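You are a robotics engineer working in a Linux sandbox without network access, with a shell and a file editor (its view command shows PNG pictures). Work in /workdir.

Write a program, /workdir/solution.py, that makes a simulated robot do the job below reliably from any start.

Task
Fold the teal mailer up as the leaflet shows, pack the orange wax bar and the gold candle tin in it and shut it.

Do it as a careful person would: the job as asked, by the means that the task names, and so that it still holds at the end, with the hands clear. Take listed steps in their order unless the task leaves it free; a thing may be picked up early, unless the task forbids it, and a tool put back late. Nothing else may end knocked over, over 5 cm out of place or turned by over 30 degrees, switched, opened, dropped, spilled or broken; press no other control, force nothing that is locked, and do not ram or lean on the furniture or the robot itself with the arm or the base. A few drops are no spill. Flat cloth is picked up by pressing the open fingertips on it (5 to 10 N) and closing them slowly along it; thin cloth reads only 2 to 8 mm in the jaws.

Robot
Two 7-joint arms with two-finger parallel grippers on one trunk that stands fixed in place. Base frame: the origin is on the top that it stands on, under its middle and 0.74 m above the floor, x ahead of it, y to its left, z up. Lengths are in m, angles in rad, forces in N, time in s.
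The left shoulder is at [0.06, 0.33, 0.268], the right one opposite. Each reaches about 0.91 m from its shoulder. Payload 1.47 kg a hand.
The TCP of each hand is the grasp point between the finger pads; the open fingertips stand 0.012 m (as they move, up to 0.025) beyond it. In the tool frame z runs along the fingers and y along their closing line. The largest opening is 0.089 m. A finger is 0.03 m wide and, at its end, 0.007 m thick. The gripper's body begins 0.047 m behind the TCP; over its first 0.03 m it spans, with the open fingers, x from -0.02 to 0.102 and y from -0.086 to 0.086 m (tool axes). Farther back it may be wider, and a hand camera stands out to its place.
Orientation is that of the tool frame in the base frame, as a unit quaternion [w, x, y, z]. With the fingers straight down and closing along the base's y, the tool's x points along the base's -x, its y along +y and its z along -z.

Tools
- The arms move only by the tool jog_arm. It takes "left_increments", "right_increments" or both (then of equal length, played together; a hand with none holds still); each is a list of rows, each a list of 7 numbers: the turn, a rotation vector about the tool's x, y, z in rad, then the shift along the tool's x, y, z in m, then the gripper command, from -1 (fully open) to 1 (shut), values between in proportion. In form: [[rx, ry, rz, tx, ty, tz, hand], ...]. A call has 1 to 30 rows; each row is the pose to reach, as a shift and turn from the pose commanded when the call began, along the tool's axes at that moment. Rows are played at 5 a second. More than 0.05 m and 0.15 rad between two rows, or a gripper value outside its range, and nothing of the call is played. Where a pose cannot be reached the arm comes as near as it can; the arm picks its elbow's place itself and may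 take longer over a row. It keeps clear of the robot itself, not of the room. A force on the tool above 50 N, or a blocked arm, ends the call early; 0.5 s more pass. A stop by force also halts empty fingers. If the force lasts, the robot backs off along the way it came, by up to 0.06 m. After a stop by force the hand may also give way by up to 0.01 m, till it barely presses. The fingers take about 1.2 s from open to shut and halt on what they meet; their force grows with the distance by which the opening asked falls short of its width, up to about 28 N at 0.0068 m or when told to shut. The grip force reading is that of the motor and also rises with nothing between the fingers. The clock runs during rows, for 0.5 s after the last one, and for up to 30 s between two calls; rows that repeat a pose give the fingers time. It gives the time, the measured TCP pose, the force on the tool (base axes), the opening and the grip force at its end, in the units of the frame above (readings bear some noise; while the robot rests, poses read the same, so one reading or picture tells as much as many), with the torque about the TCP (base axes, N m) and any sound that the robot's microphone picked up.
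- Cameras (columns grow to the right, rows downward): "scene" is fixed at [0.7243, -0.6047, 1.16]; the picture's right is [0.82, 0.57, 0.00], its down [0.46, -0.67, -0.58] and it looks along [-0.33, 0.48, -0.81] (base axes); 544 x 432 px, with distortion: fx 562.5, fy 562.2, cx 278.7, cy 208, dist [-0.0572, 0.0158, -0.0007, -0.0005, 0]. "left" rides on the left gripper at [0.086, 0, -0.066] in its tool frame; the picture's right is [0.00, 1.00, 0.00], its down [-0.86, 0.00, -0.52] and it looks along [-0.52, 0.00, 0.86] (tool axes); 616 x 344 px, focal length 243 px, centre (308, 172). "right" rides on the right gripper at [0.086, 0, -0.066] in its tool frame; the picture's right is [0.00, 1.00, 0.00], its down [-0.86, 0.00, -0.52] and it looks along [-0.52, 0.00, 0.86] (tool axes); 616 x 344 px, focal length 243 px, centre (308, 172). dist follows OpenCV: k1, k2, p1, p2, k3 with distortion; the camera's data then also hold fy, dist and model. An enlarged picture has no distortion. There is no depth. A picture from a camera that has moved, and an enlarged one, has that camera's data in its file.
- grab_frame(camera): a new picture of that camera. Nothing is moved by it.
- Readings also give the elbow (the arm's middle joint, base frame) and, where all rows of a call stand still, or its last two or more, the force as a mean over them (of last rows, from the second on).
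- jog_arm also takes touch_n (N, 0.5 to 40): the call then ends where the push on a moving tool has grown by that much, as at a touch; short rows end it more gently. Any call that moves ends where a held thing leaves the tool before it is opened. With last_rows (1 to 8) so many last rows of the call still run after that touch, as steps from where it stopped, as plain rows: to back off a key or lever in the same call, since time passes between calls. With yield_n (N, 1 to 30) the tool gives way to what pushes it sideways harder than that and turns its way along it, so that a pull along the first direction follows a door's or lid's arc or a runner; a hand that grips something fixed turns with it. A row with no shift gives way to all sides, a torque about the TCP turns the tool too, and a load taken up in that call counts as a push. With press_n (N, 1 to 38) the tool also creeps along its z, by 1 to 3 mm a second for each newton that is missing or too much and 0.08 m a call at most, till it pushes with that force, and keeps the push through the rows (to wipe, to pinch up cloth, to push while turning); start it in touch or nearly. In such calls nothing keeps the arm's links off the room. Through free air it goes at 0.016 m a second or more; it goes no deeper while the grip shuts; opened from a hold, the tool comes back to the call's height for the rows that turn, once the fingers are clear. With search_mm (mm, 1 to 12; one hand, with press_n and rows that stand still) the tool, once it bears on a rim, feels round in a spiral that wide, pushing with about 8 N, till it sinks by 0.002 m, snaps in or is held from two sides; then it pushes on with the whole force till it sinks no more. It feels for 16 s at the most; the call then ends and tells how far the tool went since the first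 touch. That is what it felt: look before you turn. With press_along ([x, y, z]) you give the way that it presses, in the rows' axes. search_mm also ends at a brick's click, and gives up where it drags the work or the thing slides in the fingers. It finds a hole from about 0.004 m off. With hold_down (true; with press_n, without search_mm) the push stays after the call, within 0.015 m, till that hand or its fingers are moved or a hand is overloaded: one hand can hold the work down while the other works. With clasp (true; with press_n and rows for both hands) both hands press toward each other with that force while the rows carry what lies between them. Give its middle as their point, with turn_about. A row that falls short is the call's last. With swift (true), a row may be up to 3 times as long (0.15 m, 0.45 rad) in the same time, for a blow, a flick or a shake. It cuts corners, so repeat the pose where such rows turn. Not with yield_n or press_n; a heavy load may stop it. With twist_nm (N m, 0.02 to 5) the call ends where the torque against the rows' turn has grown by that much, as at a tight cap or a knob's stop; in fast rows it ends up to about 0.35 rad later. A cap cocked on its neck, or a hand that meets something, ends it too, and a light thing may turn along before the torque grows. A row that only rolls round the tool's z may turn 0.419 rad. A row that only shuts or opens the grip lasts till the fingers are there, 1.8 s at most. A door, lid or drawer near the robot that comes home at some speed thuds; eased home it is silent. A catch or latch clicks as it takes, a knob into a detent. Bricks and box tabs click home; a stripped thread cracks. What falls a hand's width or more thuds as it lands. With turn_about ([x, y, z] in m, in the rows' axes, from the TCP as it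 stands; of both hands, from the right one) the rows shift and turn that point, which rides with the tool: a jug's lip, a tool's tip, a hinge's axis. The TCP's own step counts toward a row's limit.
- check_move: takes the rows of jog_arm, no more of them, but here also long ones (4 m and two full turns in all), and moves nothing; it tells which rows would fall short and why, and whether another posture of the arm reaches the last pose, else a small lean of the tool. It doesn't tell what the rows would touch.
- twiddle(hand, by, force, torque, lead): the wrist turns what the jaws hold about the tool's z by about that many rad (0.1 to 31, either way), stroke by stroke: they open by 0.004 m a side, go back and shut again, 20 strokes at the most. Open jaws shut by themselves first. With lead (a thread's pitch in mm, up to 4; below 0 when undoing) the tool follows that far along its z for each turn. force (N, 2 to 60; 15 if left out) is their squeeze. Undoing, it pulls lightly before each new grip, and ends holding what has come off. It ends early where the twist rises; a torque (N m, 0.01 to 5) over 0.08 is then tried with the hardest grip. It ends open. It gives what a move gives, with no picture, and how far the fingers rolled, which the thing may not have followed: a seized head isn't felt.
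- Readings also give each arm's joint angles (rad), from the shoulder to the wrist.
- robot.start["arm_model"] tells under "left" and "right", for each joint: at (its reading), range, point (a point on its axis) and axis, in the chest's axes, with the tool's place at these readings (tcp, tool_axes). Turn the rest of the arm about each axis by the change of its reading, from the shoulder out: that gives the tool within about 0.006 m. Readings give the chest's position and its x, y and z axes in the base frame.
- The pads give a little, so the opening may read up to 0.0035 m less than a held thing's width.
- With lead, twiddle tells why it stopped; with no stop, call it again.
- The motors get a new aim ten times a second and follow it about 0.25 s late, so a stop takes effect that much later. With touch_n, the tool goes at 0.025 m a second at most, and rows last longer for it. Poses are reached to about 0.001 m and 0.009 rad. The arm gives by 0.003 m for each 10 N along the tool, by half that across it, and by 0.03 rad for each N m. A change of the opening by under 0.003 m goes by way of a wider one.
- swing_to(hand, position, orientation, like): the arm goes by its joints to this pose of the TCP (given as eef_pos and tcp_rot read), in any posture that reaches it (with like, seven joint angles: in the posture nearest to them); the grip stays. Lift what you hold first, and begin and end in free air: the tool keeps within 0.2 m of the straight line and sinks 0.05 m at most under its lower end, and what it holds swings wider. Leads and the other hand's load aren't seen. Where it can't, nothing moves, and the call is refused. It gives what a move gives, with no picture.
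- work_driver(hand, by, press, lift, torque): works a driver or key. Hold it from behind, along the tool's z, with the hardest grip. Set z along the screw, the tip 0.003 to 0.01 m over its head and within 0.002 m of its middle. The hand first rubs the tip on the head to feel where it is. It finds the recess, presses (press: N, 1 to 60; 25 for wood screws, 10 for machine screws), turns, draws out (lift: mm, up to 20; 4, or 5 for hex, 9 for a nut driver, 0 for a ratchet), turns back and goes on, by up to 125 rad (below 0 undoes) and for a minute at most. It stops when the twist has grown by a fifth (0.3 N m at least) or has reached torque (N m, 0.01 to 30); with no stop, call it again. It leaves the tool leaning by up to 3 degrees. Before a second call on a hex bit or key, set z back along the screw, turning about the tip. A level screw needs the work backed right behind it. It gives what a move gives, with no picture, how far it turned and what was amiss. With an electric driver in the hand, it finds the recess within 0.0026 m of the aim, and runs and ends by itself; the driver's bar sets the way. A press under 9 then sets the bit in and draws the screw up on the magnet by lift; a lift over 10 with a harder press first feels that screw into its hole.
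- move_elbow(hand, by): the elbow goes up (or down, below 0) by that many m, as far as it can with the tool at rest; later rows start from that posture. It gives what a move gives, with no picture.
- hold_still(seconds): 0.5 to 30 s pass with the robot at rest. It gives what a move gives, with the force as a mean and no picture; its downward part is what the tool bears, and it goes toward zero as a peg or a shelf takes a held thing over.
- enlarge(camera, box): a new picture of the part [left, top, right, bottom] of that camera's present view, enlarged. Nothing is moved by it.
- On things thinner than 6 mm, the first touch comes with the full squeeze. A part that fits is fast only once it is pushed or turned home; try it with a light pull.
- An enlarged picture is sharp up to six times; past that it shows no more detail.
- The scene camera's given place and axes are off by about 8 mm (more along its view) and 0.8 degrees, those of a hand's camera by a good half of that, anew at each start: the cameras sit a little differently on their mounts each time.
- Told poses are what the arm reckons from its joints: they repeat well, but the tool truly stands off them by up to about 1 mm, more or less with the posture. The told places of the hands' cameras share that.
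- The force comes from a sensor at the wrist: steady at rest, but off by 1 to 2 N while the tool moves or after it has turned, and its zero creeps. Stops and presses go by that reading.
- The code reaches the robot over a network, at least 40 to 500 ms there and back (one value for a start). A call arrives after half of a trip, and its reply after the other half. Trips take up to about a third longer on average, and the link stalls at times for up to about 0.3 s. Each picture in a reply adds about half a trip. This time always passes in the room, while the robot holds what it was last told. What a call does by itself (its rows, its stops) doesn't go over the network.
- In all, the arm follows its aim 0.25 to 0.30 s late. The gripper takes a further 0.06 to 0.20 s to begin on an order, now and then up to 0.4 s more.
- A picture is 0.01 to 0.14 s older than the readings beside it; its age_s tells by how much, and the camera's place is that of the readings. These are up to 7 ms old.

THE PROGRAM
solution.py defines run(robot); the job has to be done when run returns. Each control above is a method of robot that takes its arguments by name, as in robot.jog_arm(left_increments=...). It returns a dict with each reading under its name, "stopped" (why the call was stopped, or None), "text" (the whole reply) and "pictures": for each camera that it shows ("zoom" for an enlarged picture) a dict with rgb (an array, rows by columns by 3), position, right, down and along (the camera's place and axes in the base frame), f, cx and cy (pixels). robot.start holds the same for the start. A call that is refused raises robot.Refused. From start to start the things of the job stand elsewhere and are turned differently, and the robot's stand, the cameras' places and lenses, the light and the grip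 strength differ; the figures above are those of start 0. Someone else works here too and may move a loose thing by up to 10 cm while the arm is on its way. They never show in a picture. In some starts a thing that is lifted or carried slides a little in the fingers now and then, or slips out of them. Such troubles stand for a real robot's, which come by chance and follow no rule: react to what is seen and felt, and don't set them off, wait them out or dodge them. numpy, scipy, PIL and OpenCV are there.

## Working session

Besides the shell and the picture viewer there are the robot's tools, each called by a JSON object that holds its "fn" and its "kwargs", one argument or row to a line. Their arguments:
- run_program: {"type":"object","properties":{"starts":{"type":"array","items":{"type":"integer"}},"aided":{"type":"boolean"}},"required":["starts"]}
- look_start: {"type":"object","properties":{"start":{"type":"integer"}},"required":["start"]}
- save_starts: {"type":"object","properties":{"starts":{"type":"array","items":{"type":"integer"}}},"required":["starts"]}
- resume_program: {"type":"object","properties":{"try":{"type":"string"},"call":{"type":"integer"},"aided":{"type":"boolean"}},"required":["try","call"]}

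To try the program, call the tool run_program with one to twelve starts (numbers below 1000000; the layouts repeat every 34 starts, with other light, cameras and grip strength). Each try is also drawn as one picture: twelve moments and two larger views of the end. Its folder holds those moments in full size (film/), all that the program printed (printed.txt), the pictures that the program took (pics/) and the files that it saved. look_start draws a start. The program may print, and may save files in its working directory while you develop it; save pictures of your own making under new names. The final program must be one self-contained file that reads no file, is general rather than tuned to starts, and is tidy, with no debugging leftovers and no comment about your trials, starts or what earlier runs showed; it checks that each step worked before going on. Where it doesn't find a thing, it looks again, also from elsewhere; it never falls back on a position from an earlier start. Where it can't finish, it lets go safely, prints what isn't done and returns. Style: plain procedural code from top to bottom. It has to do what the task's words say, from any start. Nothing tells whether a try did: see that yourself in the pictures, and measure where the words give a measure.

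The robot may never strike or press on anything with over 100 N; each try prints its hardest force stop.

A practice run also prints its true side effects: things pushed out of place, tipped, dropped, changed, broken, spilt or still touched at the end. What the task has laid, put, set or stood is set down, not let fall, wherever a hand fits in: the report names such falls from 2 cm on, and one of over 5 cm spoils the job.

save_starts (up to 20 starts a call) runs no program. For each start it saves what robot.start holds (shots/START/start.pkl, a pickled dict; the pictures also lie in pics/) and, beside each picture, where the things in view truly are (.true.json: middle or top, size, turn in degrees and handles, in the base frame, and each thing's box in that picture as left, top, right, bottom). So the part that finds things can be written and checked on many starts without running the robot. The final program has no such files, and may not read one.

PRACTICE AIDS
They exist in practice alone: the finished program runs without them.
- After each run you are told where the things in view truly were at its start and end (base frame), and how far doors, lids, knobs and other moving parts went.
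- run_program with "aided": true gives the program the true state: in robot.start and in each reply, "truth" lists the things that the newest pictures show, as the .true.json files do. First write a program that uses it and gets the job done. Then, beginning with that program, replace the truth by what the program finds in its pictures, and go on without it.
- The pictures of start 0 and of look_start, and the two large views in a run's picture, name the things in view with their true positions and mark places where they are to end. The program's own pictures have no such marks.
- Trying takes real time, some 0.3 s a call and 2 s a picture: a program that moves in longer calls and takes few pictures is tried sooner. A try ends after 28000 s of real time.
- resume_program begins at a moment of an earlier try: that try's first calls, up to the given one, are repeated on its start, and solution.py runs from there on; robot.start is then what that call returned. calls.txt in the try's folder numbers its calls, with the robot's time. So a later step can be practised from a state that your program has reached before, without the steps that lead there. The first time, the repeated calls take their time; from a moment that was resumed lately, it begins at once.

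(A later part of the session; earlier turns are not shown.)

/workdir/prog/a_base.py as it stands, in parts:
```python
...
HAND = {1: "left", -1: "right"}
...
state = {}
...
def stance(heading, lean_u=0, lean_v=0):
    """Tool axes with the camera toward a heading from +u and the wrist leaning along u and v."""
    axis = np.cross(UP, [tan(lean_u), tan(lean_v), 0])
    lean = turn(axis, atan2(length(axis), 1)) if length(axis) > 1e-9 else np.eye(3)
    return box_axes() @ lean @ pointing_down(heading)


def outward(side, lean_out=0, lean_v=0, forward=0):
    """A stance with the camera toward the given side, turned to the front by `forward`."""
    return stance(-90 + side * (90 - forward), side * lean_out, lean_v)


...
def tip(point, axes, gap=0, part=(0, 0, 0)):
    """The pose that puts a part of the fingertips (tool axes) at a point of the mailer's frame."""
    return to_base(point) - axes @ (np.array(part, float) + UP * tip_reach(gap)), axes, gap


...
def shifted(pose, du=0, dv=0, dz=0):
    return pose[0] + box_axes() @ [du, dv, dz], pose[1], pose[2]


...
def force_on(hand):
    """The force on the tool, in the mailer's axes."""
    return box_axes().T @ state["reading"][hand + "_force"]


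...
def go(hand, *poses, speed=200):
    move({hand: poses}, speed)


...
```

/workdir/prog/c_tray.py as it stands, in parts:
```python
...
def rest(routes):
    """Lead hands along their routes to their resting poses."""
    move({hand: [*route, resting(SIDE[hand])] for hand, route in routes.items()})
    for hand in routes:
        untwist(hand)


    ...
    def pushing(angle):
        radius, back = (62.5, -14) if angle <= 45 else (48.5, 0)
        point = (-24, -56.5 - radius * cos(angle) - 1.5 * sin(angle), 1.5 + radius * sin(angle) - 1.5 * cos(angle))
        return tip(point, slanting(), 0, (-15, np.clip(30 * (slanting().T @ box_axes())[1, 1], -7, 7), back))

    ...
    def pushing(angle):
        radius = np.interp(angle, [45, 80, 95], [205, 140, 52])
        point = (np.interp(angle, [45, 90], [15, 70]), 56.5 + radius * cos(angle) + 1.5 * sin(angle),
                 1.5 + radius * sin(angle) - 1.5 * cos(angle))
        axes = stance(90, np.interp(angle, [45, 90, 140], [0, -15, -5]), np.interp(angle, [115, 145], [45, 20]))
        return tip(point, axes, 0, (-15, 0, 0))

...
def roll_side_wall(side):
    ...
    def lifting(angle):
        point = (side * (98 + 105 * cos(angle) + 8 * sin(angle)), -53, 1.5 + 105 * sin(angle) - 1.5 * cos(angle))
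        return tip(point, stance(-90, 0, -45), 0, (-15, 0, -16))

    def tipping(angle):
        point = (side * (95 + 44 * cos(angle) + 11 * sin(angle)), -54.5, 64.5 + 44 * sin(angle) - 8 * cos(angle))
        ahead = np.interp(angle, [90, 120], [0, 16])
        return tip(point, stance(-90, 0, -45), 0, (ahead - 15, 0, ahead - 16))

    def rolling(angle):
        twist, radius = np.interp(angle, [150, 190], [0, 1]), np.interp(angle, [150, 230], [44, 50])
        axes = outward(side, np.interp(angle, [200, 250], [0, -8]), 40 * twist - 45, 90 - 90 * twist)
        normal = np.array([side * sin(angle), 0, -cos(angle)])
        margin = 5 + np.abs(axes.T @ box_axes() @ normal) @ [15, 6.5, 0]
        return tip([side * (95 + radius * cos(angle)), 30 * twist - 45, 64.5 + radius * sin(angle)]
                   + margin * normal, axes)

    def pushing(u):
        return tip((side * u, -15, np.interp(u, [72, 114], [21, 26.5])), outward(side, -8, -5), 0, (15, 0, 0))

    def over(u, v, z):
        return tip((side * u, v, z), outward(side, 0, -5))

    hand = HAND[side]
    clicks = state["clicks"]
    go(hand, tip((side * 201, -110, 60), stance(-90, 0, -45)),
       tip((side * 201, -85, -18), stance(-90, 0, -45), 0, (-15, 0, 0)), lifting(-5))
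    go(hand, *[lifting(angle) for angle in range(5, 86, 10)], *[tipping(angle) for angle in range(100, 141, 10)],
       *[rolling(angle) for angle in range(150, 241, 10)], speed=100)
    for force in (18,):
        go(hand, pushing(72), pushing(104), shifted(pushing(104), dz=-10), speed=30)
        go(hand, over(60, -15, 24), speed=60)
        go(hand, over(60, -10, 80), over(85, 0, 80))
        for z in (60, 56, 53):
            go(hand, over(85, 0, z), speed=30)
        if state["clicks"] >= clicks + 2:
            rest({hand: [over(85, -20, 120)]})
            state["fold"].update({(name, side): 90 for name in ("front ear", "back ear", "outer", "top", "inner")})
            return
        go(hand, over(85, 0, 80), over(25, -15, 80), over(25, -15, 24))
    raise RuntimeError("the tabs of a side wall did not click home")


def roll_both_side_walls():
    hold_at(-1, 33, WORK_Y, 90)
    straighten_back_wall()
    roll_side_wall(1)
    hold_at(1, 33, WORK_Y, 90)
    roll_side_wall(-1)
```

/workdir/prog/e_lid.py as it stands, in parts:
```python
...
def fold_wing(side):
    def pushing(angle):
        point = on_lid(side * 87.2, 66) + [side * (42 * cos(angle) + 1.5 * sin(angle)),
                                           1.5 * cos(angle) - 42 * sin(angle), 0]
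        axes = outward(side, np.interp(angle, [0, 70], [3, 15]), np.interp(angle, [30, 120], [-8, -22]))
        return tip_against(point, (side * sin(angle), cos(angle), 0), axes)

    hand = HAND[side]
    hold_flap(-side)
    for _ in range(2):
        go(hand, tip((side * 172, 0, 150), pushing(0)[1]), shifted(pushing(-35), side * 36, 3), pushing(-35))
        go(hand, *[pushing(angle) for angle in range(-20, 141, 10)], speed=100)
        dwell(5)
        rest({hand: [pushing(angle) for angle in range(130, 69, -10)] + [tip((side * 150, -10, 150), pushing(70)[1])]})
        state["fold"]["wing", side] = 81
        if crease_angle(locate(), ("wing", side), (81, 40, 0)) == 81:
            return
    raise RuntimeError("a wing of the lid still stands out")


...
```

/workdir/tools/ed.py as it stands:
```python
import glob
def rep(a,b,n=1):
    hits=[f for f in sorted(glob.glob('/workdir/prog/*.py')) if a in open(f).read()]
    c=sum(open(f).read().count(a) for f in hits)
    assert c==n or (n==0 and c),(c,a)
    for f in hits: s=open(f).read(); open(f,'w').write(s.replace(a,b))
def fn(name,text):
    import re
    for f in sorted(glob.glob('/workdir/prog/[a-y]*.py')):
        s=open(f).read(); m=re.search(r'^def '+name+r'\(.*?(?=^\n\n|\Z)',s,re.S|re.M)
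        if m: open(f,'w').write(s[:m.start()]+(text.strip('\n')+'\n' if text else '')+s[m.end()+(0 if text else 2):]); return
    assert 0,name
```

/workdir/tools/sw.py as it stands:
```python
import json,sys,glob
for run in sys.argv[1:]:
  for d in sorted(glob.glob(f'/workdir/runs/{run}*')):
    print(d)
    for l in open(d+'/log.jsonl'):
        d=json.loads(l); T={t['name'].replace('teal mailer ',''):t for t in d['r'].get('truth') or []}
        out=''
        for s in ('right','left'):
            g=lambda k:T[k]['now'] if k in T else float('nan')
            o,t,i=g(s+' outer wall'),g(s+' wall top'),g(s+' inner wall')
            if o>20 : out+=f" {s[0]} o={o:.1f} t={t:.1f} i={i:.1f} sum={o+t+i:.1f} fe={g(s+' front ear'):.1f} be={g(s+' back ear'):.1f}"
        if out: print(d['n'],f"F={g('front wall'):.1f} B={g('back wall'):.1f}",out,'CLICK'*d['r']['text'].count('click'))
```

```bash
cd /workdir && tools/s l . 170 | grep -v '|  $' | tail -n +9; python tools/sw.py 048 | cut -c1-150
```

```text
116 198s slide_to L g2.9 q(0.7 0.3 0.3 2.5 0.8 -0.0 -0.9) R | B=83 M(365 -136 2 120 0) 
118   fit 0.80 (363.4 -134.1 119.6) d(-3 1 -0) err(-1.6 1.9 -0.4) back=81 lid=3
120 208s fold_ears R | be-=146 
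121 212s fold_ears hold_still  | B=77 be-=144 
122 216s fold_ears R | be-=83 
124 223s fold_ears R | fe-=151 
126 231s fold_ears R | fe-=88 
   check fe- 87 (0 -5 -122)
130   fit 0.84 (364.0 -134.3 119.6) d(1 -0 0) err(-1.0 1.7 -0.4) back=76 lid=-1
   check be- 83 (0 -49 -91)
131 237s slide_to L g2.9 R | M(362 -136 2 95 0) 
132 238s let_go L | F=82 
137   fit 0.66 (361.4 -133.2 94.9) d(0 2 -0) err(-0.6 2.8 -0.1) back=76 lid=4
137   fit 0.87 (361.4 -133.2 94.9) d(-2 2 -0) err(-0.6 2.8 -0.1) front=83 back=76 lid=4
139 250s hold_front R g2.9 | F=90 
140 253s slide_to L R g2.9 | M(365 -113 2 70 0) 
143   fit 0.86 (364.8 -111.8 69.6) d(-1 -2 -0) err(-0.2 1.2 -0.4) back=75 lid=2
145 263s fold_ears L | be+=140 
146 268s fold_ears hold_still  | B=75 
147 272s fold_ears L | be+=80 
149 279s fold_ears L | fe+=150 
151 287s fold_ears L | fe+=87 
   check fe+ 87 (0 -12 -102)
155   fit 0.88 (364.9 -112.4 69.5) d(0 -1 -0) err(-0.1 0.6 -0.5) back=76 lid=-2
   check be+ 83 (0 -71 -142)
== 4 roll_both_side_walls call 155 edge 401.0 F=90 B=75 fe-=88 fe+=87 be-=83 be+=80 M(365 -113 2 70 0) bar(212 272 9 -130 0) tin(283 122 10 -53 0)
156 292s slide_to L R g2.9 | M(369 -136 2 90 0) 
158   fit 0.92 (368.1 -135.3 90.0) d(0 -0 0) err(0.1 0.7 0.0) back=77 lid=-3
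160 298s straighten_b L | F=92 B=92 lid=16 tk=4 M(369 -136 5 90 3) 
162 304s straighten_b L g62.8 | F=90 B=86 lid=4 M(368 -136 2 90 0) 
164   fit 0.92 (368.3 -135.6 90.0) d(0 -0 -0) err(0.3 0.4 -0.0) back=88 lid=1
166 315s roll_side_wa L | B=83 fe+=90 be+=90 o+=90 t+=75 i+=13 
167 317s roll_side_wa L | t+=87 i+=60 
168 320s roll_side_wa L e(-7 -0 6) Fl(-10 -0 4) Fr(11 0 0) | t+=76 i+=104 M(368 -130 2 90 0) 
169 321s roll_side_wa L | i+=102 M(368 -135 2 90 0) 
171 324s roll_side_wa L e(-1 -0 6) Fl(1 4 11) | t+=82 i+=98 !!['click, click']
172 325s roll_side_wa L e(-2 -1 9) Fl(4 6 17) | t+=86 i+=93 
173 326s roll_side_wa L e(-2 -1 12) Fl(6 8 24) | t+=88 i+=91 
178 334s approach L | tk=1 
180   fit 0.89 (368.6 -134.7 89.7) d(0 1 -0) err(0.6 0.3 -0.3) back=86 lid=-1
185   fit 0.91 (368.2 -134.2 89.0) d(0 1 -1) err(0.2 0.8 -1.0) back=84 lid=2
187 351s roll_side_wa R | fe-=90 be-=90 o-=90 t-=79 i-=9 
188 353s roll_side_wa R | B=84 t-=92 i-=54 
189 356s roll_side_wa Fl(-15 -1 -5) R e(8 -3 7) Fr(16 1 10) | t-=71 i-=104 M(367 -144 2 91 0) 
190 357s roll_side_wa R | i-=102 M(368 -135 2 90 0) 
191 358s roll_side_wa R | fe-=88 be-=83 o-=46 t-=51 i-=58 
192 360s roll_side_wa R e(2 -1 9) Fr(2 8 20) | be-=87 t-=48 i-=72 
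193 361s roll_side_wa R e(4 -1 12) Fr(5 12 28) | be-=91 o-=47 t-=45 i-=76 
194 362s roll_side_wa R e(4 -1 15) Fr(5 14 35) | be-=93 t-=42 i-=79 
195 364s roll_side_wa R | F=91 be-=83 o-=45 i-=56 M(369 -133 2 90 1) 
FAILED RuntimeError('the tabs of a side wall did not click home')
/workdir/runs/048_start1
166 F=89.7 B=82.6  r o=90.0 t=75.1 i=12.8 sum=177.9 fe=89.6 be=89.6 
167 F=89.8 B=83.6  r o=90.0 t=87.0 i=59.6 sum=236.6 fe=89.6 be=89.5 
168 F=89.8 B=83.8  r o=89.8 t=76.5 i=103.7 sum=270.0 fe=89.5 be=89.5 
169 F=89.8 B=83.8  r o=89.7 t=77.0 i=102.1 sum=268.8 fe=89.5 be=89.5 
170 F=89.8 B=83.8  r o=89.7 t=77.0 i=102.1 sum=268.8 fe=89.5 be=89.5 
171 F=89.8 B=83.8  r o=90.4 t=81.7 i=97.5 sum=269.6 fe=90.0 be=90.1 CLICKCLICK
172 F=89.8 B=83.8  r o=90.4 t=86.0 i=93.3 sum=269.7 fe=90.1 be=90.1 
173 F=89.8 B=83.9  r o=90.5 t=88.1 i=91.3 sum=269.9 fe=90.1 be=90.2 
174 F=89.9 B=84.0  r o=89.5 t=88.3 i=91.1 sum=268.9 fe=89.5 be=nan 
175 F=89.9 B=84.0  r o=89.5 t=88.3 i=91.1 sum=268.9 fe=89.5 be=nan 
176 F=89.9 B=84.0  r o=89.5 t=88.3 i=91.1 sum=268.9 fe=89.5 be=nan 
177 F=nan B=nan  r o=89.5 t=88.3 i=91.1 sum=268.9 fe=89.5 be=89.5 
178 F=89.9 B=84.0  r o=89.5 t=88.3 i=91.1 sum=268.9 fe=89.5 be=89.5 
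179 F=89.9 B=84.0  r o=89.5 t=88.3 i=91.1 sum=268.9 fe=89.5 be=89.5 
180 F=89.9 B=84.0  r o=89.5 t=88.3 i=91.1 sum=268.9 fe=89.5 be=89.5 
181 F=89.9 B=84.0  r o=89.5 t=88.3 i=91.1 sum=268.9 fe=89.5 be=89.5 
182 F=89.9 B=84.0  r o=89.5 t=88.3 i=91.1 sum=268.9 fe=89.5 be=89.5 
183 F=89.9 B=84.0  r o=89.5 t=88.3 i=91.1 sum=268.9 fe=89.5 be=89.4 
184 F=89.9 B=84.0  r o=89.5 t=88.3 i=91.1 sum=268.9 fe=89.5 be=89.4 
185 F=89.9 B=84.0  r o=89.5 t=88.3 i=91.1 sum=268.9 fe=89.5 be=89.4 
186 F=89.9 B=84.0  r o=89.5 t=88.3 i=91.1 sum=268.9 fe=89.5 be=89.4 
187 F=89.7 B=nan  r o=89.5 t=88.3 i=91.1 sum=268.9 fe=89.5 be=89.5 l o=90.0 t=79.0 i=9.1 sum=178.1 fe=89.6 be=89.6 
188 F=89.7 B=84.2  r o=89.5 t=88.3 i=91.1 sum=268.9 fe=89.5 be=89.5 l o=89.2 t=91.7 i=54.3 sum=235.2 fe=89.5 be=89.4 
189 F=89.6 B=84.3  r o=89.5 t=88.3 i=91.1 sum=268.9 fe=89.5 be=89.5 l o=89.6 t=70.7 i=104.2 sum=264.5 fe=89.5 be=89.5 
190 F=89.6 B=84.3  r o=89.5 t=88.3 i=91.1 sum=268.9 fe=89.5 be=89.5 l o=89.3 t=69.7 i=102.4 sum=261.4 fe=89.5 be=89.4 
191 F=89.8 B=nan  r o=89.5 t=88.3 i=91.1 sum=268.9 fe=89.5 be=89.5 l o=45.7 t=51.4 i=58.3 sum=155.4 fe=87.7 be=83.3 
192 F=89.9 B=nan  r o=89.5 t=88.3 i=91.1 sum=268.9 fe=89.5 be=89.5 l o=45.4 t=48.3 i=72.1 sum=165.8 fe=87.7 be=87.3 
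193 F=89.9 B=nan  r o=89.5 t=88.3 i=91.1 sum=268.9 fe=89.5 be=89.5 l o=47.4 t=44.7 i=75.9 sum=168.0 fe=87.7 be=91.3 
194 F=90.0 B=nan  r o=89.5 t=88.3 i=91.1 sum=268.9 fe=89.5 be=89.5 l o=48.1 t=41.6 i=79.2 sum=168.9 fe=87.7 be=92.9 
195 F=91.2 B=85.2  r o=89.6 t=88.1 i=91.2 sum=268.9 fe=89.5 be=89.5 l o=45.0 t=nan i=55.6 sum=nan fe=87.6 be=83.2 
196 F=91.2 B=85.2  r o=89.6 t=88.1 i=91.2 sum=268.9 fe=89.5 be=89.5 l o=45.0 t=nan i=55.6 sum=nan fe=87.6 be=83.2 
197 F=91.2 B=85.2  r o=89.6 t=88.1 i=91.2 sum=268.9 fe=89.5 be=89.5 l o=45.0 t=nan i=55.6 sum=nan fe=87.6 be=83.2 
198 F=91.2 B=85.2  r o=89.6 t=88.1 i=91.2 sum=268.9 fe=nan be=89.5 l o=45.0 t=48.6 i=55.6 sum=149.2 fe=87.6 be=83.2 
```

```bash
cd /workdir && python - <<'P'
import sys; sys.path.insert(0,'tools')
from ed import *
s=open('prog/c_tray.py').read()
a=s.index("    def pushing(u):"); b=s.index('def roll_both_side_walls')
s=s[:a]+'''    def pushing(u):
        return tip((side * u, -15, np.interp(u, [66, 120], [14, 24])), outward(side, -8, -5), 0, (15, 0, 0))

    def over(u, v, z):
        return tip((side * u, v, z), outward(side, -6, -5))

    hand = HAND[side]
    clicks = state["clicks"]
    go(hand, tip((side * 201, -110, 60), stance(-90, 0, -45)),
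       tip((side * 201, -85, -18), stance(-90, 0, -45), 0, (-15, 0, 0)), lifting(-5))
    go(hand, *[lifting(angle) for angle in range(5, 86, 10)], *[tipping(angle) for angle in range(100, 141, 10)],
       *[rolling(angle) for angle in range(150, 241, 10)], speed=100)
    go(hand, pushing(66), pushing(100), speed=30)
    for u in range(106, 131, 4):
        go(hand, pushing(u), speed=30)
        if abs(force_on(hand)[0]) > 20:
            break
    go(hand, shifted(pushing(u - 14), dz=-8), over(64, -15, 22), speed=60)
    go(hand, over(64, -10, 80), over(93, 0, 80))
    for z in (61, 57, 54):
        go(hand, over(93, 0, z), speed=30)
        if state["clicks"] >= clicks + 2:
            rest({hand: [over(93, -20, 120)]})
            state["fold"].update({(name, side): 90 for name in ("front ear", "back ear", "outer", "top", "inner")})
            return
    raise RuntimeError("the tabs of a side wall did not click home")


'''+s[b:]
open('prog/c_tray.py','w').write(s)
rep('np.interp(angle, [150, 230], [44, 50])','np.interp(angle, [150, 230], [44, 52])')
P
tools/mk 6 048_start1 4
```

```text
resume at call 155
```

{"fn": "resume_program", "kwargs": {
  "try": "048_start1",
  "call": 155,
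  "aided": true
}}

```text
start 1: the program ran to its end; ended at 450 s after 92 calls; force stops 0; side effects: none; picture: runs/049_start1/film.png
truly, at the start (base frame, m): teal mailer middle [0.181, -0.077, 0.002], turned 122.0 degrees; orange wax bar middle [0.212, 0.272, 0.009], turned -130.0 degrees; teal mailer inside top [0.178, -0.079, 0.003], turned 122.0 degrees; gold candle tin middle [0.284, 0.117, 0.01], turned -51.0 degrees; teal mailer left front ear middle [0.318, -0.132, 0.002], turned to -0.0 degrees (shut 90.0, open 0.0); teal mailer front wall middle [0.255, -0.03, 0.002], turned to 0.0 degrees (shut 90.0, open 0.0); teal mailer left outer wall middle [0.25, -0.187, 0.002], turned to 0.0 degrees (shut 90.0, open 0.0); teal mailer left wall top middle [0.269, -0.216, 0.002], turned to 0.0 degrees (shut 90.0, open 0.0); teal mailer left inner wall middle [0.287, -0.245, 0.002], turned to 0.0 degrees (shut 90.0, open 0.0); teal mailer left back ear middle [0.172, -0.224, 0.002], turned to 0.0 degrees (shut 90.0, open 0.0); teal mailer right front ear middle [0.19, 0.071, 0.002], turned to -0.0 degrees (shut 90.0, open 0.0); teal mailer back wall middle [0.106, -0.124, 0.002], turned to -0.0 degrees (shut 90.0, open 0.0); teal mailer right outer wall middle [0.112, 0.033, 0.002], turned to -0.0 degrees (shut 90.0, open 0.0); teal mailer right wall top middle [0.093, 0.063, 0.002], turned to 0.0 degrees (shut 90.0, open 0.0); teal mailer left lid wing middle [0.092, -0.263, 0.002], turned to 0.0 degrees (shut 90.0, open 0.0)
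truly, at the end (base frame, m): teal mailer middle [0.329, -0.157, 0.002], turned 90.0 degrees; orange wax bar middle [0.32, -0.193, 0.012], turned -180.0 degrees; teal mailer inside top [0.325, -0.157, 0.003], turned 90.0 degrees; gold candle tin middle [0.318, -0.126, 0.013], turned -118.0 degrees; teal mailer tuck flap middle [0.26, -0.157, 0.202], turned to 1.3 degrees (shut 90.0, open 0.0); teal mailer left lid wing middle [0.264, -0.267, 0.119], turned to 0.1 degrees (shut 90.0, open 0.0); teal mailer left wall top middle [0.33, -0.252, 0.065], turned to 82.1 degrees (shut 90.0, open 0.0); teal mailer lid middle [0.264, -0.157, 0.119], turned to 2.9 degrees (shut 90.0, open 0.0); teal mailer front wall middle [0.386, -0.157, 0.033], turned to 89.8 degrees (shut 90.0, open 0.0); teal mailer left inner wall middle [0.33, -0.248, 0.034], turned to 97.2 degrees (shut 90.0, open 0.0); teal mailer left outer wall middle [0.33, -0.255, 0.033], turned to 89.6 degrees (shut 90.0, open 0.0); teal mailer left back ear middle [0.295, -0.252, 0.034], turned to 89.5 degrees (shut 90.0, open 0.0); teal mailer right wall top middle [0.329, -0.062, 0.065], turned to 80.3 degrees (shut 90.0, open 0.0)
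truly, parts that move: teal mailer left front ear turns from 90 (shut) to 0 (open) degrees: -0 at the start, -1 to 151.2 on the way, 89.5 at the end; teal mailer front wall turns from 90 (shut) to 0 (open) degrees: 0 at the start, 0 to 92.4 on the way, 89.8 at the end; teal mailer left outer wall turns from 90 (shut) to 0 (open) degrees: 0 at the start, -0.5 to 90.4 on the way, 89.6 at the end; teal mailer left wall top turns from 90 (shut) to 0 (open) degrees: 0 at the start, 0 to 90.9 on the way, 82.1 at the end; teal mailer left inner wall turns from 90 (shut) to 0 (open) degrees: 0 at the start, 0 to 109.5 on the way, 97.2 at the end; teal mailer left back ear turns from 90 (shut) to 0 (open) degrees: 0 at the start, -10.7 to 145.6 on the way, 89.5 at the end; teal mailer right front ear turns from 90 (shut) to 0 (open) degrees: -0 at the start, -1 to 150.3 on the way, 89.5 at the end; teal mailer back wall turns from 90 (shut) to 0 (open) degrees: -0 at the start, -0 to 92.5 on the way, 84.1 at the end
```

```bash
cd /workdir && tools/s l . 190 | grep -v '|  $' | tail -n +3; python tools/sw.py 049 | cut -c1-150 | uniq -f 3 | head -30
```

```text
== 4 roll_both_side_walls call 155 edge 401.0 F=90 B=75 fe-=88 fe+=87 be-=83 be+=80 M(365 -113 2 70 0) bar(212 272 9 -130 0) tin(283 122 10 -53 0)
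156 292s slide_to L R g2.9 | M(369 -136 2 90 0) 
158   fit 0.94 (368.9 -135.0 90.0) d(1 0 0) err(-0.1 1.0 -1.0) back=77 lid=-3
160 298s straighten_b L | F=92 B=92 lid=16 tk=4 M(369 -135 5 90 3) 
162 304s straighten_b L | F=90 B=87 lid=4 M(369 -136 2 91 0) 
164   fit 0.91 (368.3 -134.9 90.1) d(-1 0 0) err(-0.7 1.1 -0.9) back=87 lid=2
166 315s roll_side_wa L | B=83 fe+=90 be+=90 o+=90 t+=75 i+=13 
167 317s roll_side_wa L | t+=87 i+=62 
168 320s roll_side_wa L e(-6 1 2) Fl(-9 -0 0) Fr(8 0 -0) | t+=69 i+=109 M(368 -131 2 90 0) 
169 321s roll_side_wa L e(-8 1 3) Fl(-13 -1 -1) Fr(12 1 0) | t+=71 M(368 -128 3 90 1) 
170 322s roll_side_wa L e(-10 1 3) Fl(-16 -2 -2) Fr(15 1 1) | M(368 -126 4 90 1) 
171 323s roll_side_wa L e(-12 1 4) Fl(-19 -2 -2) Fr(18 2 1) | o-=2 M(368 -124 5 90 2) 
172 324s roll_side_wa L e(-14 1 5) Fl(-22 -2 -2) Fr(21 2 2) | M(368 -122 5 90 2) 
173 326s roll_side_wa L | t+=73 i+=106 M(369 -135 2 90 0) 
175 329s roll_side_wa L e(-1 -1 5) Fl(2 3 9) | t+=80 i+=99 !!['click, click']
180 337s approach L | tk=1 
182   fit 0.79 (368.7 -134.3 89.7) d(0 1 -0) err(-0.3 0.7 -0.3) back=86 lid=0
185 342s slide_to L g2.9 R | M(367 -134 2 90 0) 
187   fit 0.88 (367.9 -133.4 89.0) d(-0 2 -1) err(0.9 0.6 -1.0) back=84 lid=2
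189 354s roll_side_wa R | fe-=90 be-=90 o-=90 t-=80 i-=9 
190 356s roll_side_wa R | t-=91 i-=56 
191 358s roll_side_wa Fl(-9 0 -1) R e(3 -1 2) Fr(9 -1 0) | t-=71 i-=110 M(367 -140 2 90 0) 
192 360s roll_side_wa Fl(-13 -0 -0) R e(6 -1 2) Fr(13 0 1) | M(367 -143 3 91 1) 
193 360s roll_side_wa Fl(-16 0 -3) R e(7 -2 3) Fr(16 -0 1) | M(367 -146 4 91 1) 
194 361s roll_side_wa Fl(-20 -0 -3) R e(8 -2 3) Fr(20 -0 1) | t-=72 i-=108 M(367 -148 5 91 1) 
195 363s roll_side_wa R | t-=75 i-=104 M(368 -134 2 90 0) 
197 366s roll_side_wa R e(1 -0 5) Fr(0 5 12) | t-=82 i-=97 !!['click, click']
== 5 pack_goods call 199 edge 401.0 F=90 B=84 fe-=90 fe+=90 be-=90 be+=90 o-=90 t-=82 i-=97 o+=90 t+=80 i+=99 lid=3 M(368 -135 2 90 0) bar(212 272 9 -130 0) tin(283 122 10 -53 0)
200 370s slide_to L g2.9 R | M(335 -156 2 91 0) 
202   fit 0.92 (335.4 -154.8 90.0) d(0 0 -0) err(0.4 1.2 -1.0) back=82 lid=5
208   see wax bar  (213 272 51) true(212 272 9 50)
208   see candle tin  (281 121 27) true(283 122 10 127)
   grasp right heading 21 lean 28
213   see wax bar  (211 273 49) true(212 272 9 50)
215 395s pick_up R e(0 -1 3) g41.9 | bar(210 273 9 -158 0) 
216 397s pick_up R g41.9 | bar(210 273 33 -158 0) 
217 400s put_in R g41.9 | bar(334 45 25 -179 0) tin(283 120 10 -57 0) 
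218   see wax bar (28,) (348 39 16) true(334 45 25 1)
220   fit 0.49 (331.7 -156.3 90.2) d(-4 -2 0) err(-3.3 -0.3 -0.8) back=81 lid=6
220   fit 0.08 (302.8 -144.0 52.1) d(-0 6 0) err(-32.2 12.0 -38.9) back=87 lid=5
221 404s put_in R g41.9 | bar(319 -189 82 -177 9) 
222 406s put_in R g41.9 | M(330 -157 2 90 0) bar(319 -189 28 -177 9) 
223 408s put_in R e(1 -0 9) g41.9 | bar(319 -188 18 -177 8) !!['STOP stopped in row 6 (right hand): the force on the tool changed by as muc']
224 409s put_in R | bar(320 -189 12 -179 0) 
229   see candle tin  (281 119 13) true(283 120 10 123)
   grasp right heading 60 lean 12
234   see candle tin  (283 119 38) true(283 120 10 123)
237 432s pick_up R g53.6 | tin(283 120 38 -57 0) 
238 435s put_in R g53.6 | tin(336 43 30 -117 0) 
239   see candle tin (28,) (342 44 -9) true(336 43 30 63)
241   fit 0.56 (326.5 -156.9 89.5) d(-5 -1 -1) err(-2.5 0.1 -0.5) back=83 lid=6
241   fit 0.57 (326.1 -156.4 90.2) d(-1 -0 0) err(-2.9 0.6 0.2) back=82 lid=6
242 439s put_in R g53.6 | tin(318 -126 89 -118 7) 
243 441s put_in R g53.6 | tin(318 -125 34 -118 7) 
244 444s put_in R g53.6 | tin(318 -125 16 -118 7) !!['STOP stopped in row 7 (right hand): the force on the tool changed by as muc']
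245 445s put_in R | bar(320 -193 12 -180 0) tin(318 -126 13 -118 0) 
== END call 247 F=90 B=84 fe-=90 fe+=90 be-=90 be+=90 o-=90 t-=82 i-=97 o+=90 t+=80 i+=99 lid=3 M(329 -157 2 90 0) bar(320 -193 12 -180 0) tin(318 -126 13 -118 0)
/workdir/runs/049_start1
166 F=89.7 B=82.6  r o=90.3 t=75.2 i=12.9 sum=178.4 fe=89.8 be=89.8 
167 F=89.8 B=83.5  r o=90.0 t=86.8 i=61.5 sum=238.3 fe=89.6 be=89.6 
168 F=89.7 B=83.8  r o=89.9 t=69.3 i=109.4 sum=268.6 fe=89.5 be=89.5 
169 F=89.8 B=83.8  r o=89.9 t=71.4 i=108.7 sum=270.0 fe=89.5 be=89.5 
170 F=89.7 B=83.8  r o=89.9 t=71.5 i=108.6 sum=270.0 fe=89.5 be=89.5 
173 F=90.0 B=83.8  r o=89.8 t=73.3 i=105.8 sum=268.9 fe=89.5 be=89.5 
175 F=90.1 B=83.8  r o=90.4 t=80.3 i=98.9 sum=269.6 fe=90.0 be=90.1 CLICKCLICK
179 F=nan B=nan  r o=89.6 t=80.4 i=98.9 sum=268.9 fe=89.5 be=89.5 
189 F=89.8 B=nan  r o=89.6 t=80.3 i=98.9 sum=268.8 fe=89.5 be=89.5 l o=89.7 t=79.7 i=9.1 sum=178.5 fe=89.5 be=89.5 
190 F=89.8 B=84.0  r o=89.6 t=80.3 i=98.9 sum=268.8 fe=89.5 be=89.5 l o=88.8 t=90.9 i=55.6 sum=235.3 fe=89.4 be=89.3 
191 F=89.6 B=84.1  r o=89.6 t=80.3 i=98.9 sum=268.8 fe=89.5 be=89.5 l o=89.9 t=70.6 i=109.5 sum=270.0 fe=89.5 be=89.5 
192 F=89.6 B=84.1  r o=89.6 t=80.3 i=98.9 sum=268.8 fe=89.5 be=89.5 l o=89.9 t=71.4 i=108.7 sum=270.0 fe=89.5 be=89.5 
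193 F=89.6 B=84.1  r o=89.6 t=80.3 i=98.9 sum=268.8 fe=89.5 be=89.5 l o=89.9 t=71.8 i=108.3 sum=270.0 fe=89.5 be=89.5 
194 F=89.6 B=84.1  r o=89.6 t=80.3 i=98.9 sum=268.8 fe=89.5 be=89.5 l o=89.9 t=72.3 i=107.8 sum=270.0 fe=89.5 be=89.5 
195 F=89.8 B=84.1  r o=89.6 t=80.3 i=98.9 sum=268.8 fe=89.5 be=89.5 l o=89.7 t=75.3 i=103.8 sum=268.8 fe=89.5 be=89.5 
197 F=89.8 B=nan  r o=89.6 t=80.3 i=98.9 sum=268.8 fe=89.5 be=89.5 l o=90.4 t=82.0 i=97.2 sum=269.6 fe=90.0 be=90.0 CLICKCLICK
198 F=89.8 B=84.1  r o=89.6 t=80.3 i=98.9 sum=268.8 fe=89.5 be=89.5 
204 F=nan B=nan  r o=89.6 t=80.3 i=98.9 sum=268.8 fe=89.5 be=89.5 l o=89.6 t=82.1 i=97.2 sum=268.9 fe=89.5 be=89.5 
205 F=89.8 B=nan  l o=89.6 t=82.1 i=97.2 sum=268.9 fe=89.5 be=89.5 
206 F=89.8 B=nan  r o=89.6 t=80.3 i=98.9 sum=268.8 fe=89.5 be=89.5 
209 F=89.8 B=nan  l o=89.6 t=82.1 i=97.2 sum=268.9 fe=89.5 be=89.5 
210 F=89.8 B=84.1  r o=89.6 t=80.3 i=98.9 sum=268.8 fe=89.5 be=89.5 
221 F=89.8 B=84.1  r o=89.6 t=80.3 i=98.9 sum=268.8 fe=nan be=89.5 l o=89.6 t=82.1 i=97.2 sum=268.9 fe=89.5 be=89.5 
222 F=89.8 B=84.1  r o=89.6 t=80.3 i=98.9 sum=268.8 fe=89.5 be=89.5 l o=89.6 t=82.1 i=97.2 sum=268.9 fe=89.5 be=89.5 
225 F=89.8 B=84.1  l o=89.6 t=82.1 i=97.2 sum=268.9 fe=89.5 be=89.5 
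227 F=89.8 B=nan  r o=89.6 t=80.3 i=98.9 sum=268.8 fe=89.5 be=89.5 l o=89.6 t=82.1 i=97.2 sum=268.9 fe=89.5 be=nan 
229 F=89.8 B=nan  r o=89.6 t=80.3 i=98.9 sum=268.8 fe=89.5 be=89.5 
230 F=89.8 B=nan  l o=89.6 t=82.1 i=97.2 sum=268.9 fe=89.5 be=89.5 
231 F=89.8 B=84.1  r o=89.6 t=80.3 i=98.9 sum=268.8 fe=89.5 be=89.5 
```

```bash
cd /workdir && tools/mk 8 049_start1 6
```

```text
resume at call 247
```

{"fn": "resume_program", "kwargs": {
  "try": "049_start1",
  "call": 247,
  "aided": true
}}

```text
start 1: the program ran to its end; ended at 510 s after 35 calls; force stops 0; side effects: post box flap is still touched; picture: runs/050_start1/film.png
truly, at the start (base frame, m): teal mailer middle [0.181, -0.077, 0.002], turned 122.0 degrees; orange wax bar middle [0.212, 0.272, 0.009], turned -130.0 degrees; teal mailer inside top [0.178, -0.079, 0.003], turned 122.0 degrees; gold candle tin middle [0.284, 0.117, 0.01], turned -51.0 degrees; teal mailer left front ear middle [0.318, -0.132, 0.002], turned to -0.0 degrees (shut 90.0, open 0.0); teal mailer front wall middle [0.255, -0.03, 0.002], turned to 0.0 degrees (shut 90.0, open 0.0); teal mailer left outer wall middle [0.25, -0.187, 0.002], turned to 0.0 degrees (shut 90.0, open 0.0); teal mailer left wall top middle [0.269, -0.216, 0.002], turned to 0.0 degrees (shut 90.0, open 0.0); teal mailer left inner wall middle [0.287, -0.245, 0.002], turned to 0.0 degrees (shut 90.0, open 0.0); teal mailer left back ear middle [0.172, -0.224, 0.002], turned to 0.0 degrees (shut 90.0, open 0.0); teal mailer right front ear middle [0.19, 0.071, 0.002], turned to -0.0 degrees (shut 90.0, open 0.0); teal mailer back wall middle [0.106, -0.124, 0.002], turned to -0.0 degrees (shut 90.0, open 0.0); teal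 mailer right outer wall middle [0.112, 0.033, 0.002], turned to -0.0 degrees (shut 90.0, open 0.0); teal mailer right wall top middle [0.093, 0.063, 0.002], turned to 0.0 degrees (shut 90.0, open 0.0); teal mailer left lid wing middle [0.092, -0.263, 0.002], turned to 0.0 degrees (shut 90.0, open 0.0)
truly, at the end (base frame, m): teal mailer middle [0.337, -0.039, 0.002], turned 90.0 degrees; orange wax bar middle [0.328, -0.075, 0.012], turned 180.0 degrees; teal mailer inside top [0.333, -0.039, 0.003], turned 90.0 degrees; gold candle tin middle [0.327, -0.008, 0.013], turned -118.0 degrees; teal mailer tuck flap middle [0.27, -0.039, 0.202], turned to 1.8 degrees (shut 90.0, open 0.0); teal mailer lid middle [0.272, -0.039, 0.119], turned to 4.0 degrees (shut 90.0, open 0.0); teal mailer left lid wing middle [0.271, -0.149, 0.119], turned to 0.1 degrees (shut 90.0, open 0.0); teal mailer right wall top middle [0.337, 0.056, 0.065], turned to 80.3 degrees (shut 90.0, open 0.0); teal mailer left wall top middle [0.336, -0.134, 0.065], turned to 82.1 degrees (shut 90.0, open 0.0); teal mailer right outer wall middle [0.337, 0.059, 0.033], turned to 89.6 degrees (shut 90.0, open 0.0); teal mailer right lid wing middle [0.256, 0.065, 0.119], turned to -42.6 degrees (shut 90.0, open 0.0); teal mailer right inner wall middle [0.337, 0.052, 0.035], turned to 98.9 degrees (shut 90.0, open 0.0); teal mailer back wall middle [0.277, -0.039, 0.033], turned to 84.1 degrees (shut 90.0, open 0.0); teal mailer left back ear middle [0.302, -0.134, 0.034], turned to 89.5 degrees (shut 90.0, open 0.0); teal mailer right back ear middle [0.302, 0.056, 0.034], turned to 89.5 degrees (shut 90.0, open 0.0); teal mailer left inner wall middle [0.336, -0.131, 0.034], turned to 97.2 degrees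 (shut 90.0, open 0.0)
truly, parts that move: teal mailer left front ear turns from 90 (shut) to 0 (open) degrees: -0 at the start, -0 to 90 on the way, 89.5 at the end; teal mailer front wall turns from 90 (shut) to 0 (open) degrees: 0 at the start, 0 to 92.4 on the way, 89.9 at the end; teal mailer left outer wall turns from 90 (shut) to 0 (open) degrees: 0 at the start, -0.5 to 90.4 on the way, 89.6 at the end; teal mailer left wall top turns from 90 (shut) to 0 (open) degrees: 0 at the start, 0 to 90.9 on the way, 82.1 at the end; teal mailer left inner wall turns from 90 (shut) to 0 (open) degrees: 0 at the start, 0 to 109.5 on the way, 97.2 at the end; teal mailer left back ear turns from 90 (shut) to 0 (open) degrees: 0 at the start, 0 to 90 on the way, 89.5 at the end; teal mailer right front ear turns from 90 (shut) to 0 (open) degrees: -0 at the start, -0 to 90 on the way, 89.5 at the end; teal mailer back wall turns from 90 (shut) to 0 (open) degrees: -0 at the start, -0 to 92.5 on the way, 84.1 at the end
```

```bash
cd /workdir && tools/s l . 190 | grep -v '|  $'
```

```text
04:18:38
#### 050_start1
== 6 fold_wings_and_flap call 247 edge 401.0 F=90 fe-=90 be-=90 o-=90 t-=82 i-=97 t+=80 lid=3 M(329 -157 2 90 0) bar(320 -193 12 -180 0) tin(318 -126 13 -117 0)
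248 452s fold_wings_a L R | fe+=90 be+=90 o+=90 i+=99 
251 458s approach R | B=84 
253   fit 0.80 (327.9 -154.3 90.6) d(2 2 0) err(-1.1 2.7 0.6) back=83 lid=7
256 465s slide_to L R g2.9 | M(339 -38 2 90 0) bar(330 -75 12 180 0) tin(328 -7 13 -117 0) 
259   fit 0.81 (338.9 -35.3 89.7) d(-0 -0 -0) err(-0.1 2.7 -0.3) back=84 lid=5
265   fit 0.95 (338.9 -38.7 89.7) d(-0 -3 -0) err(-0.1 0.3 -0.3) back=82 lid=6 o+=90
267 477s hold_flap R g2.9 | tk=2 
268 479s fold_wing L | w+=-84 
269 484s fold_wing L | w+=-40 M(337 -39 2 90 0) bar(328 -75 12 180 0) 
273   fit 0.84 (336.5 -39.5 89.4) d(-2 -1 -0) err(-0.5 -0.5 -0.6) back=82 lid=7
   check w+ 0 (0 76 138)
274 495s fold_wing L | w+=-86 
275 500s fold_wing L | w+=-43 
279   fit 0.81 (335.9 -40.1 89.4) d(-1 -1 0) err(-1.1 -1.1 -0.6) back=83 lid=6
   check w+ 0 (0 78 122)
FAILED RuntimeError('a wing of the lid still stands out')
```

View /workdir/runs/049_start1/film.png

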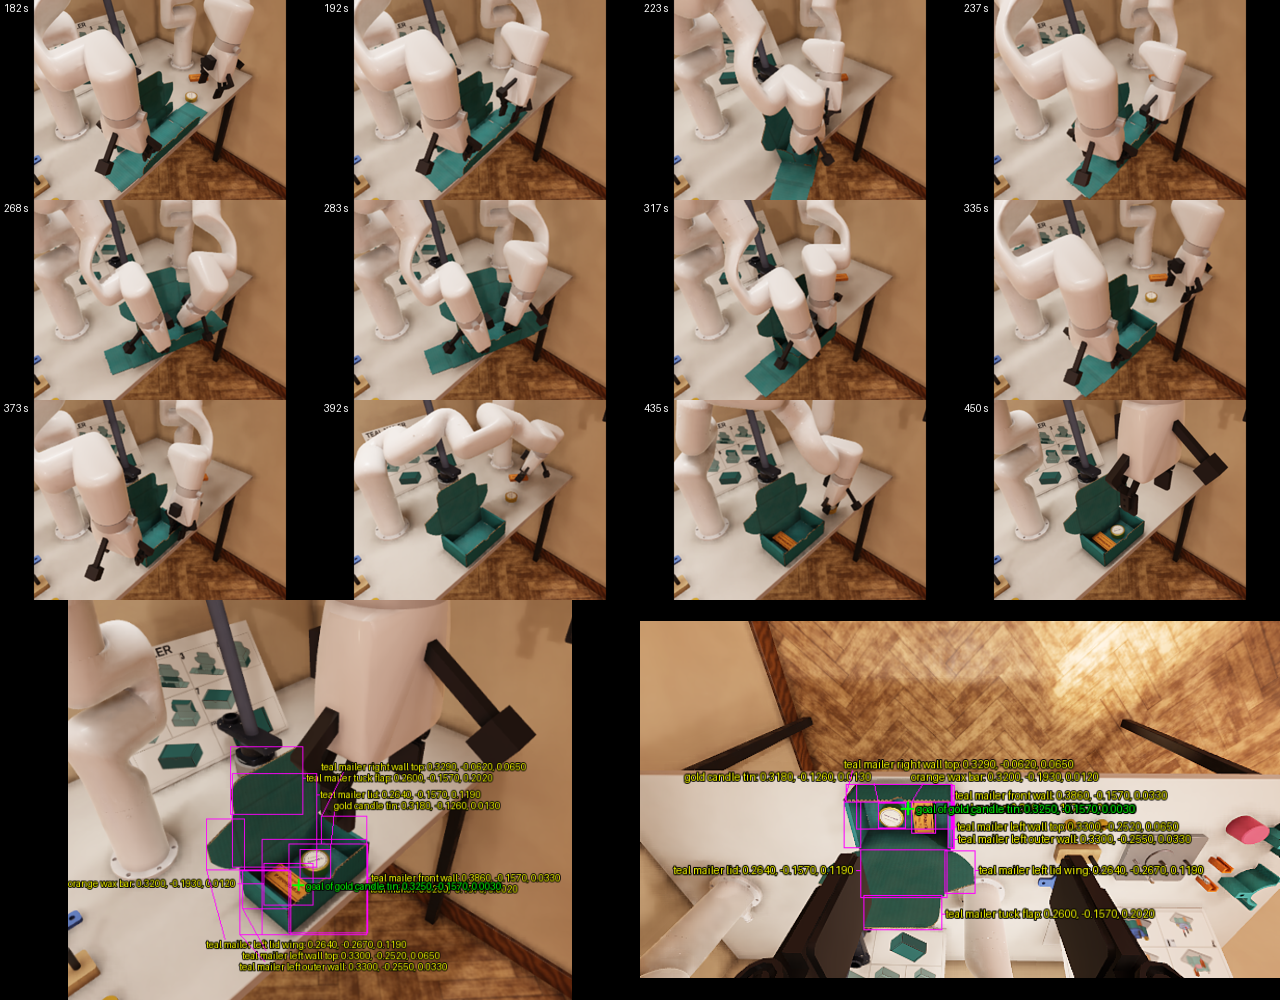

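```bash
cd /workdir && sed -n 155,185p src/steps.py; python - <<'P'
import sys; sys.path.insert(0,'tools')
from ed import *
rep('''        go(hand, tip((side * 172, 0, 150), pushing(0)[1]), shifted(pushing(-35), side * 36, 3), pushing(-35))
        go(hand, *[pushing(angle) for angle in range(-20, 141, 10)], speed=100)
''','''        go(hand, *[shifted(pushing(0), side * du, dv) for du, dv in ((38, -50), (36, 22), (0, 22))])
        go(hand, *[pushing(angle) for angle in range(0, 141, 10)], speed=100)
''')
P
tools/mk 8 049_start1 6; cat tools/dryall.py
```

```text
def corner(p,n,R):
    m=R.T@S['box'][1]@np.array(n,float)
    return P(*p,R,0,-15*np.clip(m[0]/0.25,-1,1),-7*np.clip(m[1]/0.25,-1,1))
def hold_flap(h,s):
    R=O(90+90*s,-s*15); u=-40*s
    go(h,P(u-s*40,0,260,R,50),P(u-s*15,60,255,R,50),P(u,60,192,R,50)); go(h,P(u,60,192,R,0))
def wing(h,s,goal=140):
    def push(w): return corner((s*(87.2+42*cos(w)+1.5*sin(w)),60.5-42*sin(w)+1.5*cos(w),130),(s*sin(w),cos(w),0),O(90-90*s,s*15,np.interp(w,[30,120],[0,-22])))
    R=push(0)[1]
    go(h,P(s*168,0,150,R),P(s*168,90,132,R),push(-30))
    go(h,*[push(w) for w in range(-20,goal+1,10)],speed=0.1); wait(5)
    go(h,*[push(w) for w in range(goal-10,69,-10)],P(s*150,-10,150,push(70)[1]))
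def crease_flap(h,goal=100):
    p=S[h]; f=lambda a: about(p,W(0,60,174.5),D(1,0,0),a)
    go(h,*[f(a) for a in range(10,51,10)]); go(h,*[f(a) for a in range(60,goal+1,10)]); wait(4)
    go(h,*[f(a) for a in range(goal-10,54,-10)])
    p,R,g=S[h]; go(h,(p,R,0.03)); go(h,(p-R[:,2]*0.06,R,0.03))
def cup(e,phi,u=10,gap=46):
    T=np.array([61.5-110.4*cos(e),64+110.4*sin(e)]); d=phi-e; r=np.interp(e,[20,60],[30,41])
    A=T+r*np.array([-cos(d),-sin(d)])+1.5*np.array([-sin(d),cos(d)])
    R=O(0,8,np.interp(e,[30,60,88],[-21,-6,12]))
    return P(u,*A,R,gap,0,-gap/2*np.sign(R[:,1]@D(0,1,0)))
# dryall.py steps [layouts] [WORK_Y]: worst margins per program line over all layouts
import sys,json,collections; sys.path.insert(0,'/workdir/tools')
import dry2; from dry2 import *
L={int(k):v for k,v in json.load(open('/workdir/tools/layouts.json')).items()}
for n,e in {6:400,11:300,16:350,24:350,28:350}.items(): L[n]['edge']=e
a=sys.argv[1:]; N=[int(x) for x in a[1].split(',')] if len(a)>1 and a[1]!='-' else [13,19,11,14,29,33,1,23,26,5]
if len(a)>2: M.WORK_Y=float(a[2])
agg=collections.defaultdict(dict); cur=[0]
def pr(*x):
    if isinstance(x[-1],dict):
        for k,v in x[-1].items(): d=agg[x[1]+x[2],k]; d[cur[0]]=min(d.get(cur[0],99),v)
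dry2.print=pr
for n in N:
    l=L[n]; e=round(l['edge']/50)*50; cur[0]=f'{n}/{e//10}'
    dry(e,l['box'],[int(c) for c in a[0]],layout=n,goods={'wax bar':l['bar'] or [200,250,0],'candle tin':l['tin'] or [250,300,0]})
for k,v in agg.items(): print(*k,' '.join(f'{n}:{m}' for n,m in v.items()))resume at call 247
```

{"fn": "resume_program", "kwargs": {
  "try": "049_start1",
  "call": 247,
  "aided": true
}}

```text
start 1: the program ran to its end; ended at 564 s after 62 calls; force stops 0; side effects: none; picture: runs/051_start1/film.png
truly, at the start (base frame, m): teal mailer middle [0.181, -0.077, 0.002], turned 122.0 degrees; orange wax bar middle [0.212, 0.272, 0.009], turned -130.0 degrees; teal mailer inside top [0.178, -0.079, 0.003], turned 122.0 degrees; gold candle tin middle [0.284, 0.117, 0.01], turned -51.0 degrees; teal mailer left front ear middle [0.318, -0.132, 0.002], turned to -0.0 degrees (shut 90.0, open 0.0); teal mailer front wall middle [0.255, -0.03, 0.002], turned to 0.0 degrees (shut 90.0, open 0.0); teal mailer left outer wall middle [0.25, -0.187, 0.002], turned to 0.0 degrees (shut 90.0, open 0.0); teal mailer left wall top middle [0.269, -0.216, 0.002], turned to 0.0 degrees (shut 90.0, open 0.0); teal mailer left inner wall middle [0.287, -0.245, 0.002], turned to 0.0 degrees (shut 90.0, open 0.0); teal mailer left back ear middle [0.172, -0.224, 0.002], turned to 0.0 degrees (shut 90.0, open 0.0); teal mailer right front ear middle [0.19, 0.071, 0.002], turned to -0.0 degrees (shut 90.0, open 0.0); teal mailer back wall middle [0.106, -0.124, 0.002], turned to -0.0 degrees (shut 90.0, open 0.0); teal mailer right outer wall middle [0.112, 0.033, 0.002], turned to -0.0 degrees (shut 90.0, open 0.0); teal mailer right wall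 top middle [0.093, 0.063, 0.002], turned to 0.0 degrees (shut 90.0, open 0.0); teal mailer left lid wing middle [0.092, -0.263, 0.002], turned to 0.0 degrees (shut 90.0, open 0.0)
truly, at the end (base frame, m): teal mailer middle [0.276, -0.047, 0.002], turned 98.0 degrees; orange wax bar middle [0.276, -0.085, 0.012], turned -171.0 degrees; teal mailer inside top [0.272, -0.047, 0.003], turned 98.0 degrees; gold candle tin middle [0.264, -0.016, 0.013], turned -109.0 degrees; teal mailer left lid wing middle [0.285, -0.134, 0.083], turned to 88.0 degrees (shut 90.0, open 0.0); teal mailer left wall top middle [0.29, -0.141, 0.065], turned to 86.3 degrees (shut 90.0, open 0.0); teal mailer left outer wall middle [0.291, -0.144, 0.033], turned to 89.5 degrees (shut 90.0, open 0.0); teal mailer tuck flap middle [0.325, -0.04, 0.127], turned to 58.9 degrees (shut 90.0, open 0.0); teal mailer left inner wall middle [0.289, -0.137, 0.034], turned to 93.0 degrees (shut 90.0, open 0.0); teal mailer right lid wing middle [0.26, 0.04, 0.083], turned to 88.0 degrees (shut 90.0, open 0.0); teal mailer right wall top middle [0.263, 0.048, 0.064], turned to 93.9 degrees (shut 90.0, open 0.0); teal mailer right outer wall middle [0.262, 0.051, 0.033], turned to 89.6 degrees (shut 90.0, open 0.0); teal mailer right inner wall middle [0.263, 0.044, 0.033], turned to 85.5 degrees (shut 90.0, open 0.0); teal mailer lid middle [0.257, -0.049, 0.1], turned to 53.2 degrees (shut 90.0, open 0.0); teal mailer front wall middle [0.332, -0.038, 0.033], turned to 89.8 degrees (shut 90.0, open 0.0); teal mailer right back ear middle [0.229, 0.043, 0.033], turned to 89.5 degrees (shut 90.0, open 0.0)
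truly, parts that move: teal mailer left front ear turns from 90 (shut) to 0 (open) degrees: -0 at the start, -0 to -0 on the way, -0 at the end; teal mailer front wall turns from 90 (shut) to 0 (open) degrees: 0 at the start, 0 to 89.9 on the way, 89.8 at the end; teal mailer left outer wall turns from 90 (shut) to 0 (open) degrees: 0 at the start, 0 to 90 on the way, 89.5 at the end; teal mailer left wall top turns from 90 (shut) to 0 (open) degrees: 0 at the start, 0 to 86.3 on the way, 86.3 at the end; teal mailer left inner wall turns from 90 (shut) to 0 (open) degrees: 0 at the start, 0 to 97.2 on the way, 93 at the end; teal mailer left back ear turns from 90 (shut) to 0 (open) degrees: 0 at the start, 0 to 89.5 on the way, 89.5 at the end; teal mailer right front ear turns from 90 (shut) to 0 (open) degrees: -0 at the start, -0 to 89.5 on the way, 89.5 at the end; teal mailer back wall turns from 90 (shut) to 0 (open) degrees: -0 at the start, -0 to 86 on the way, 86 at the end
```

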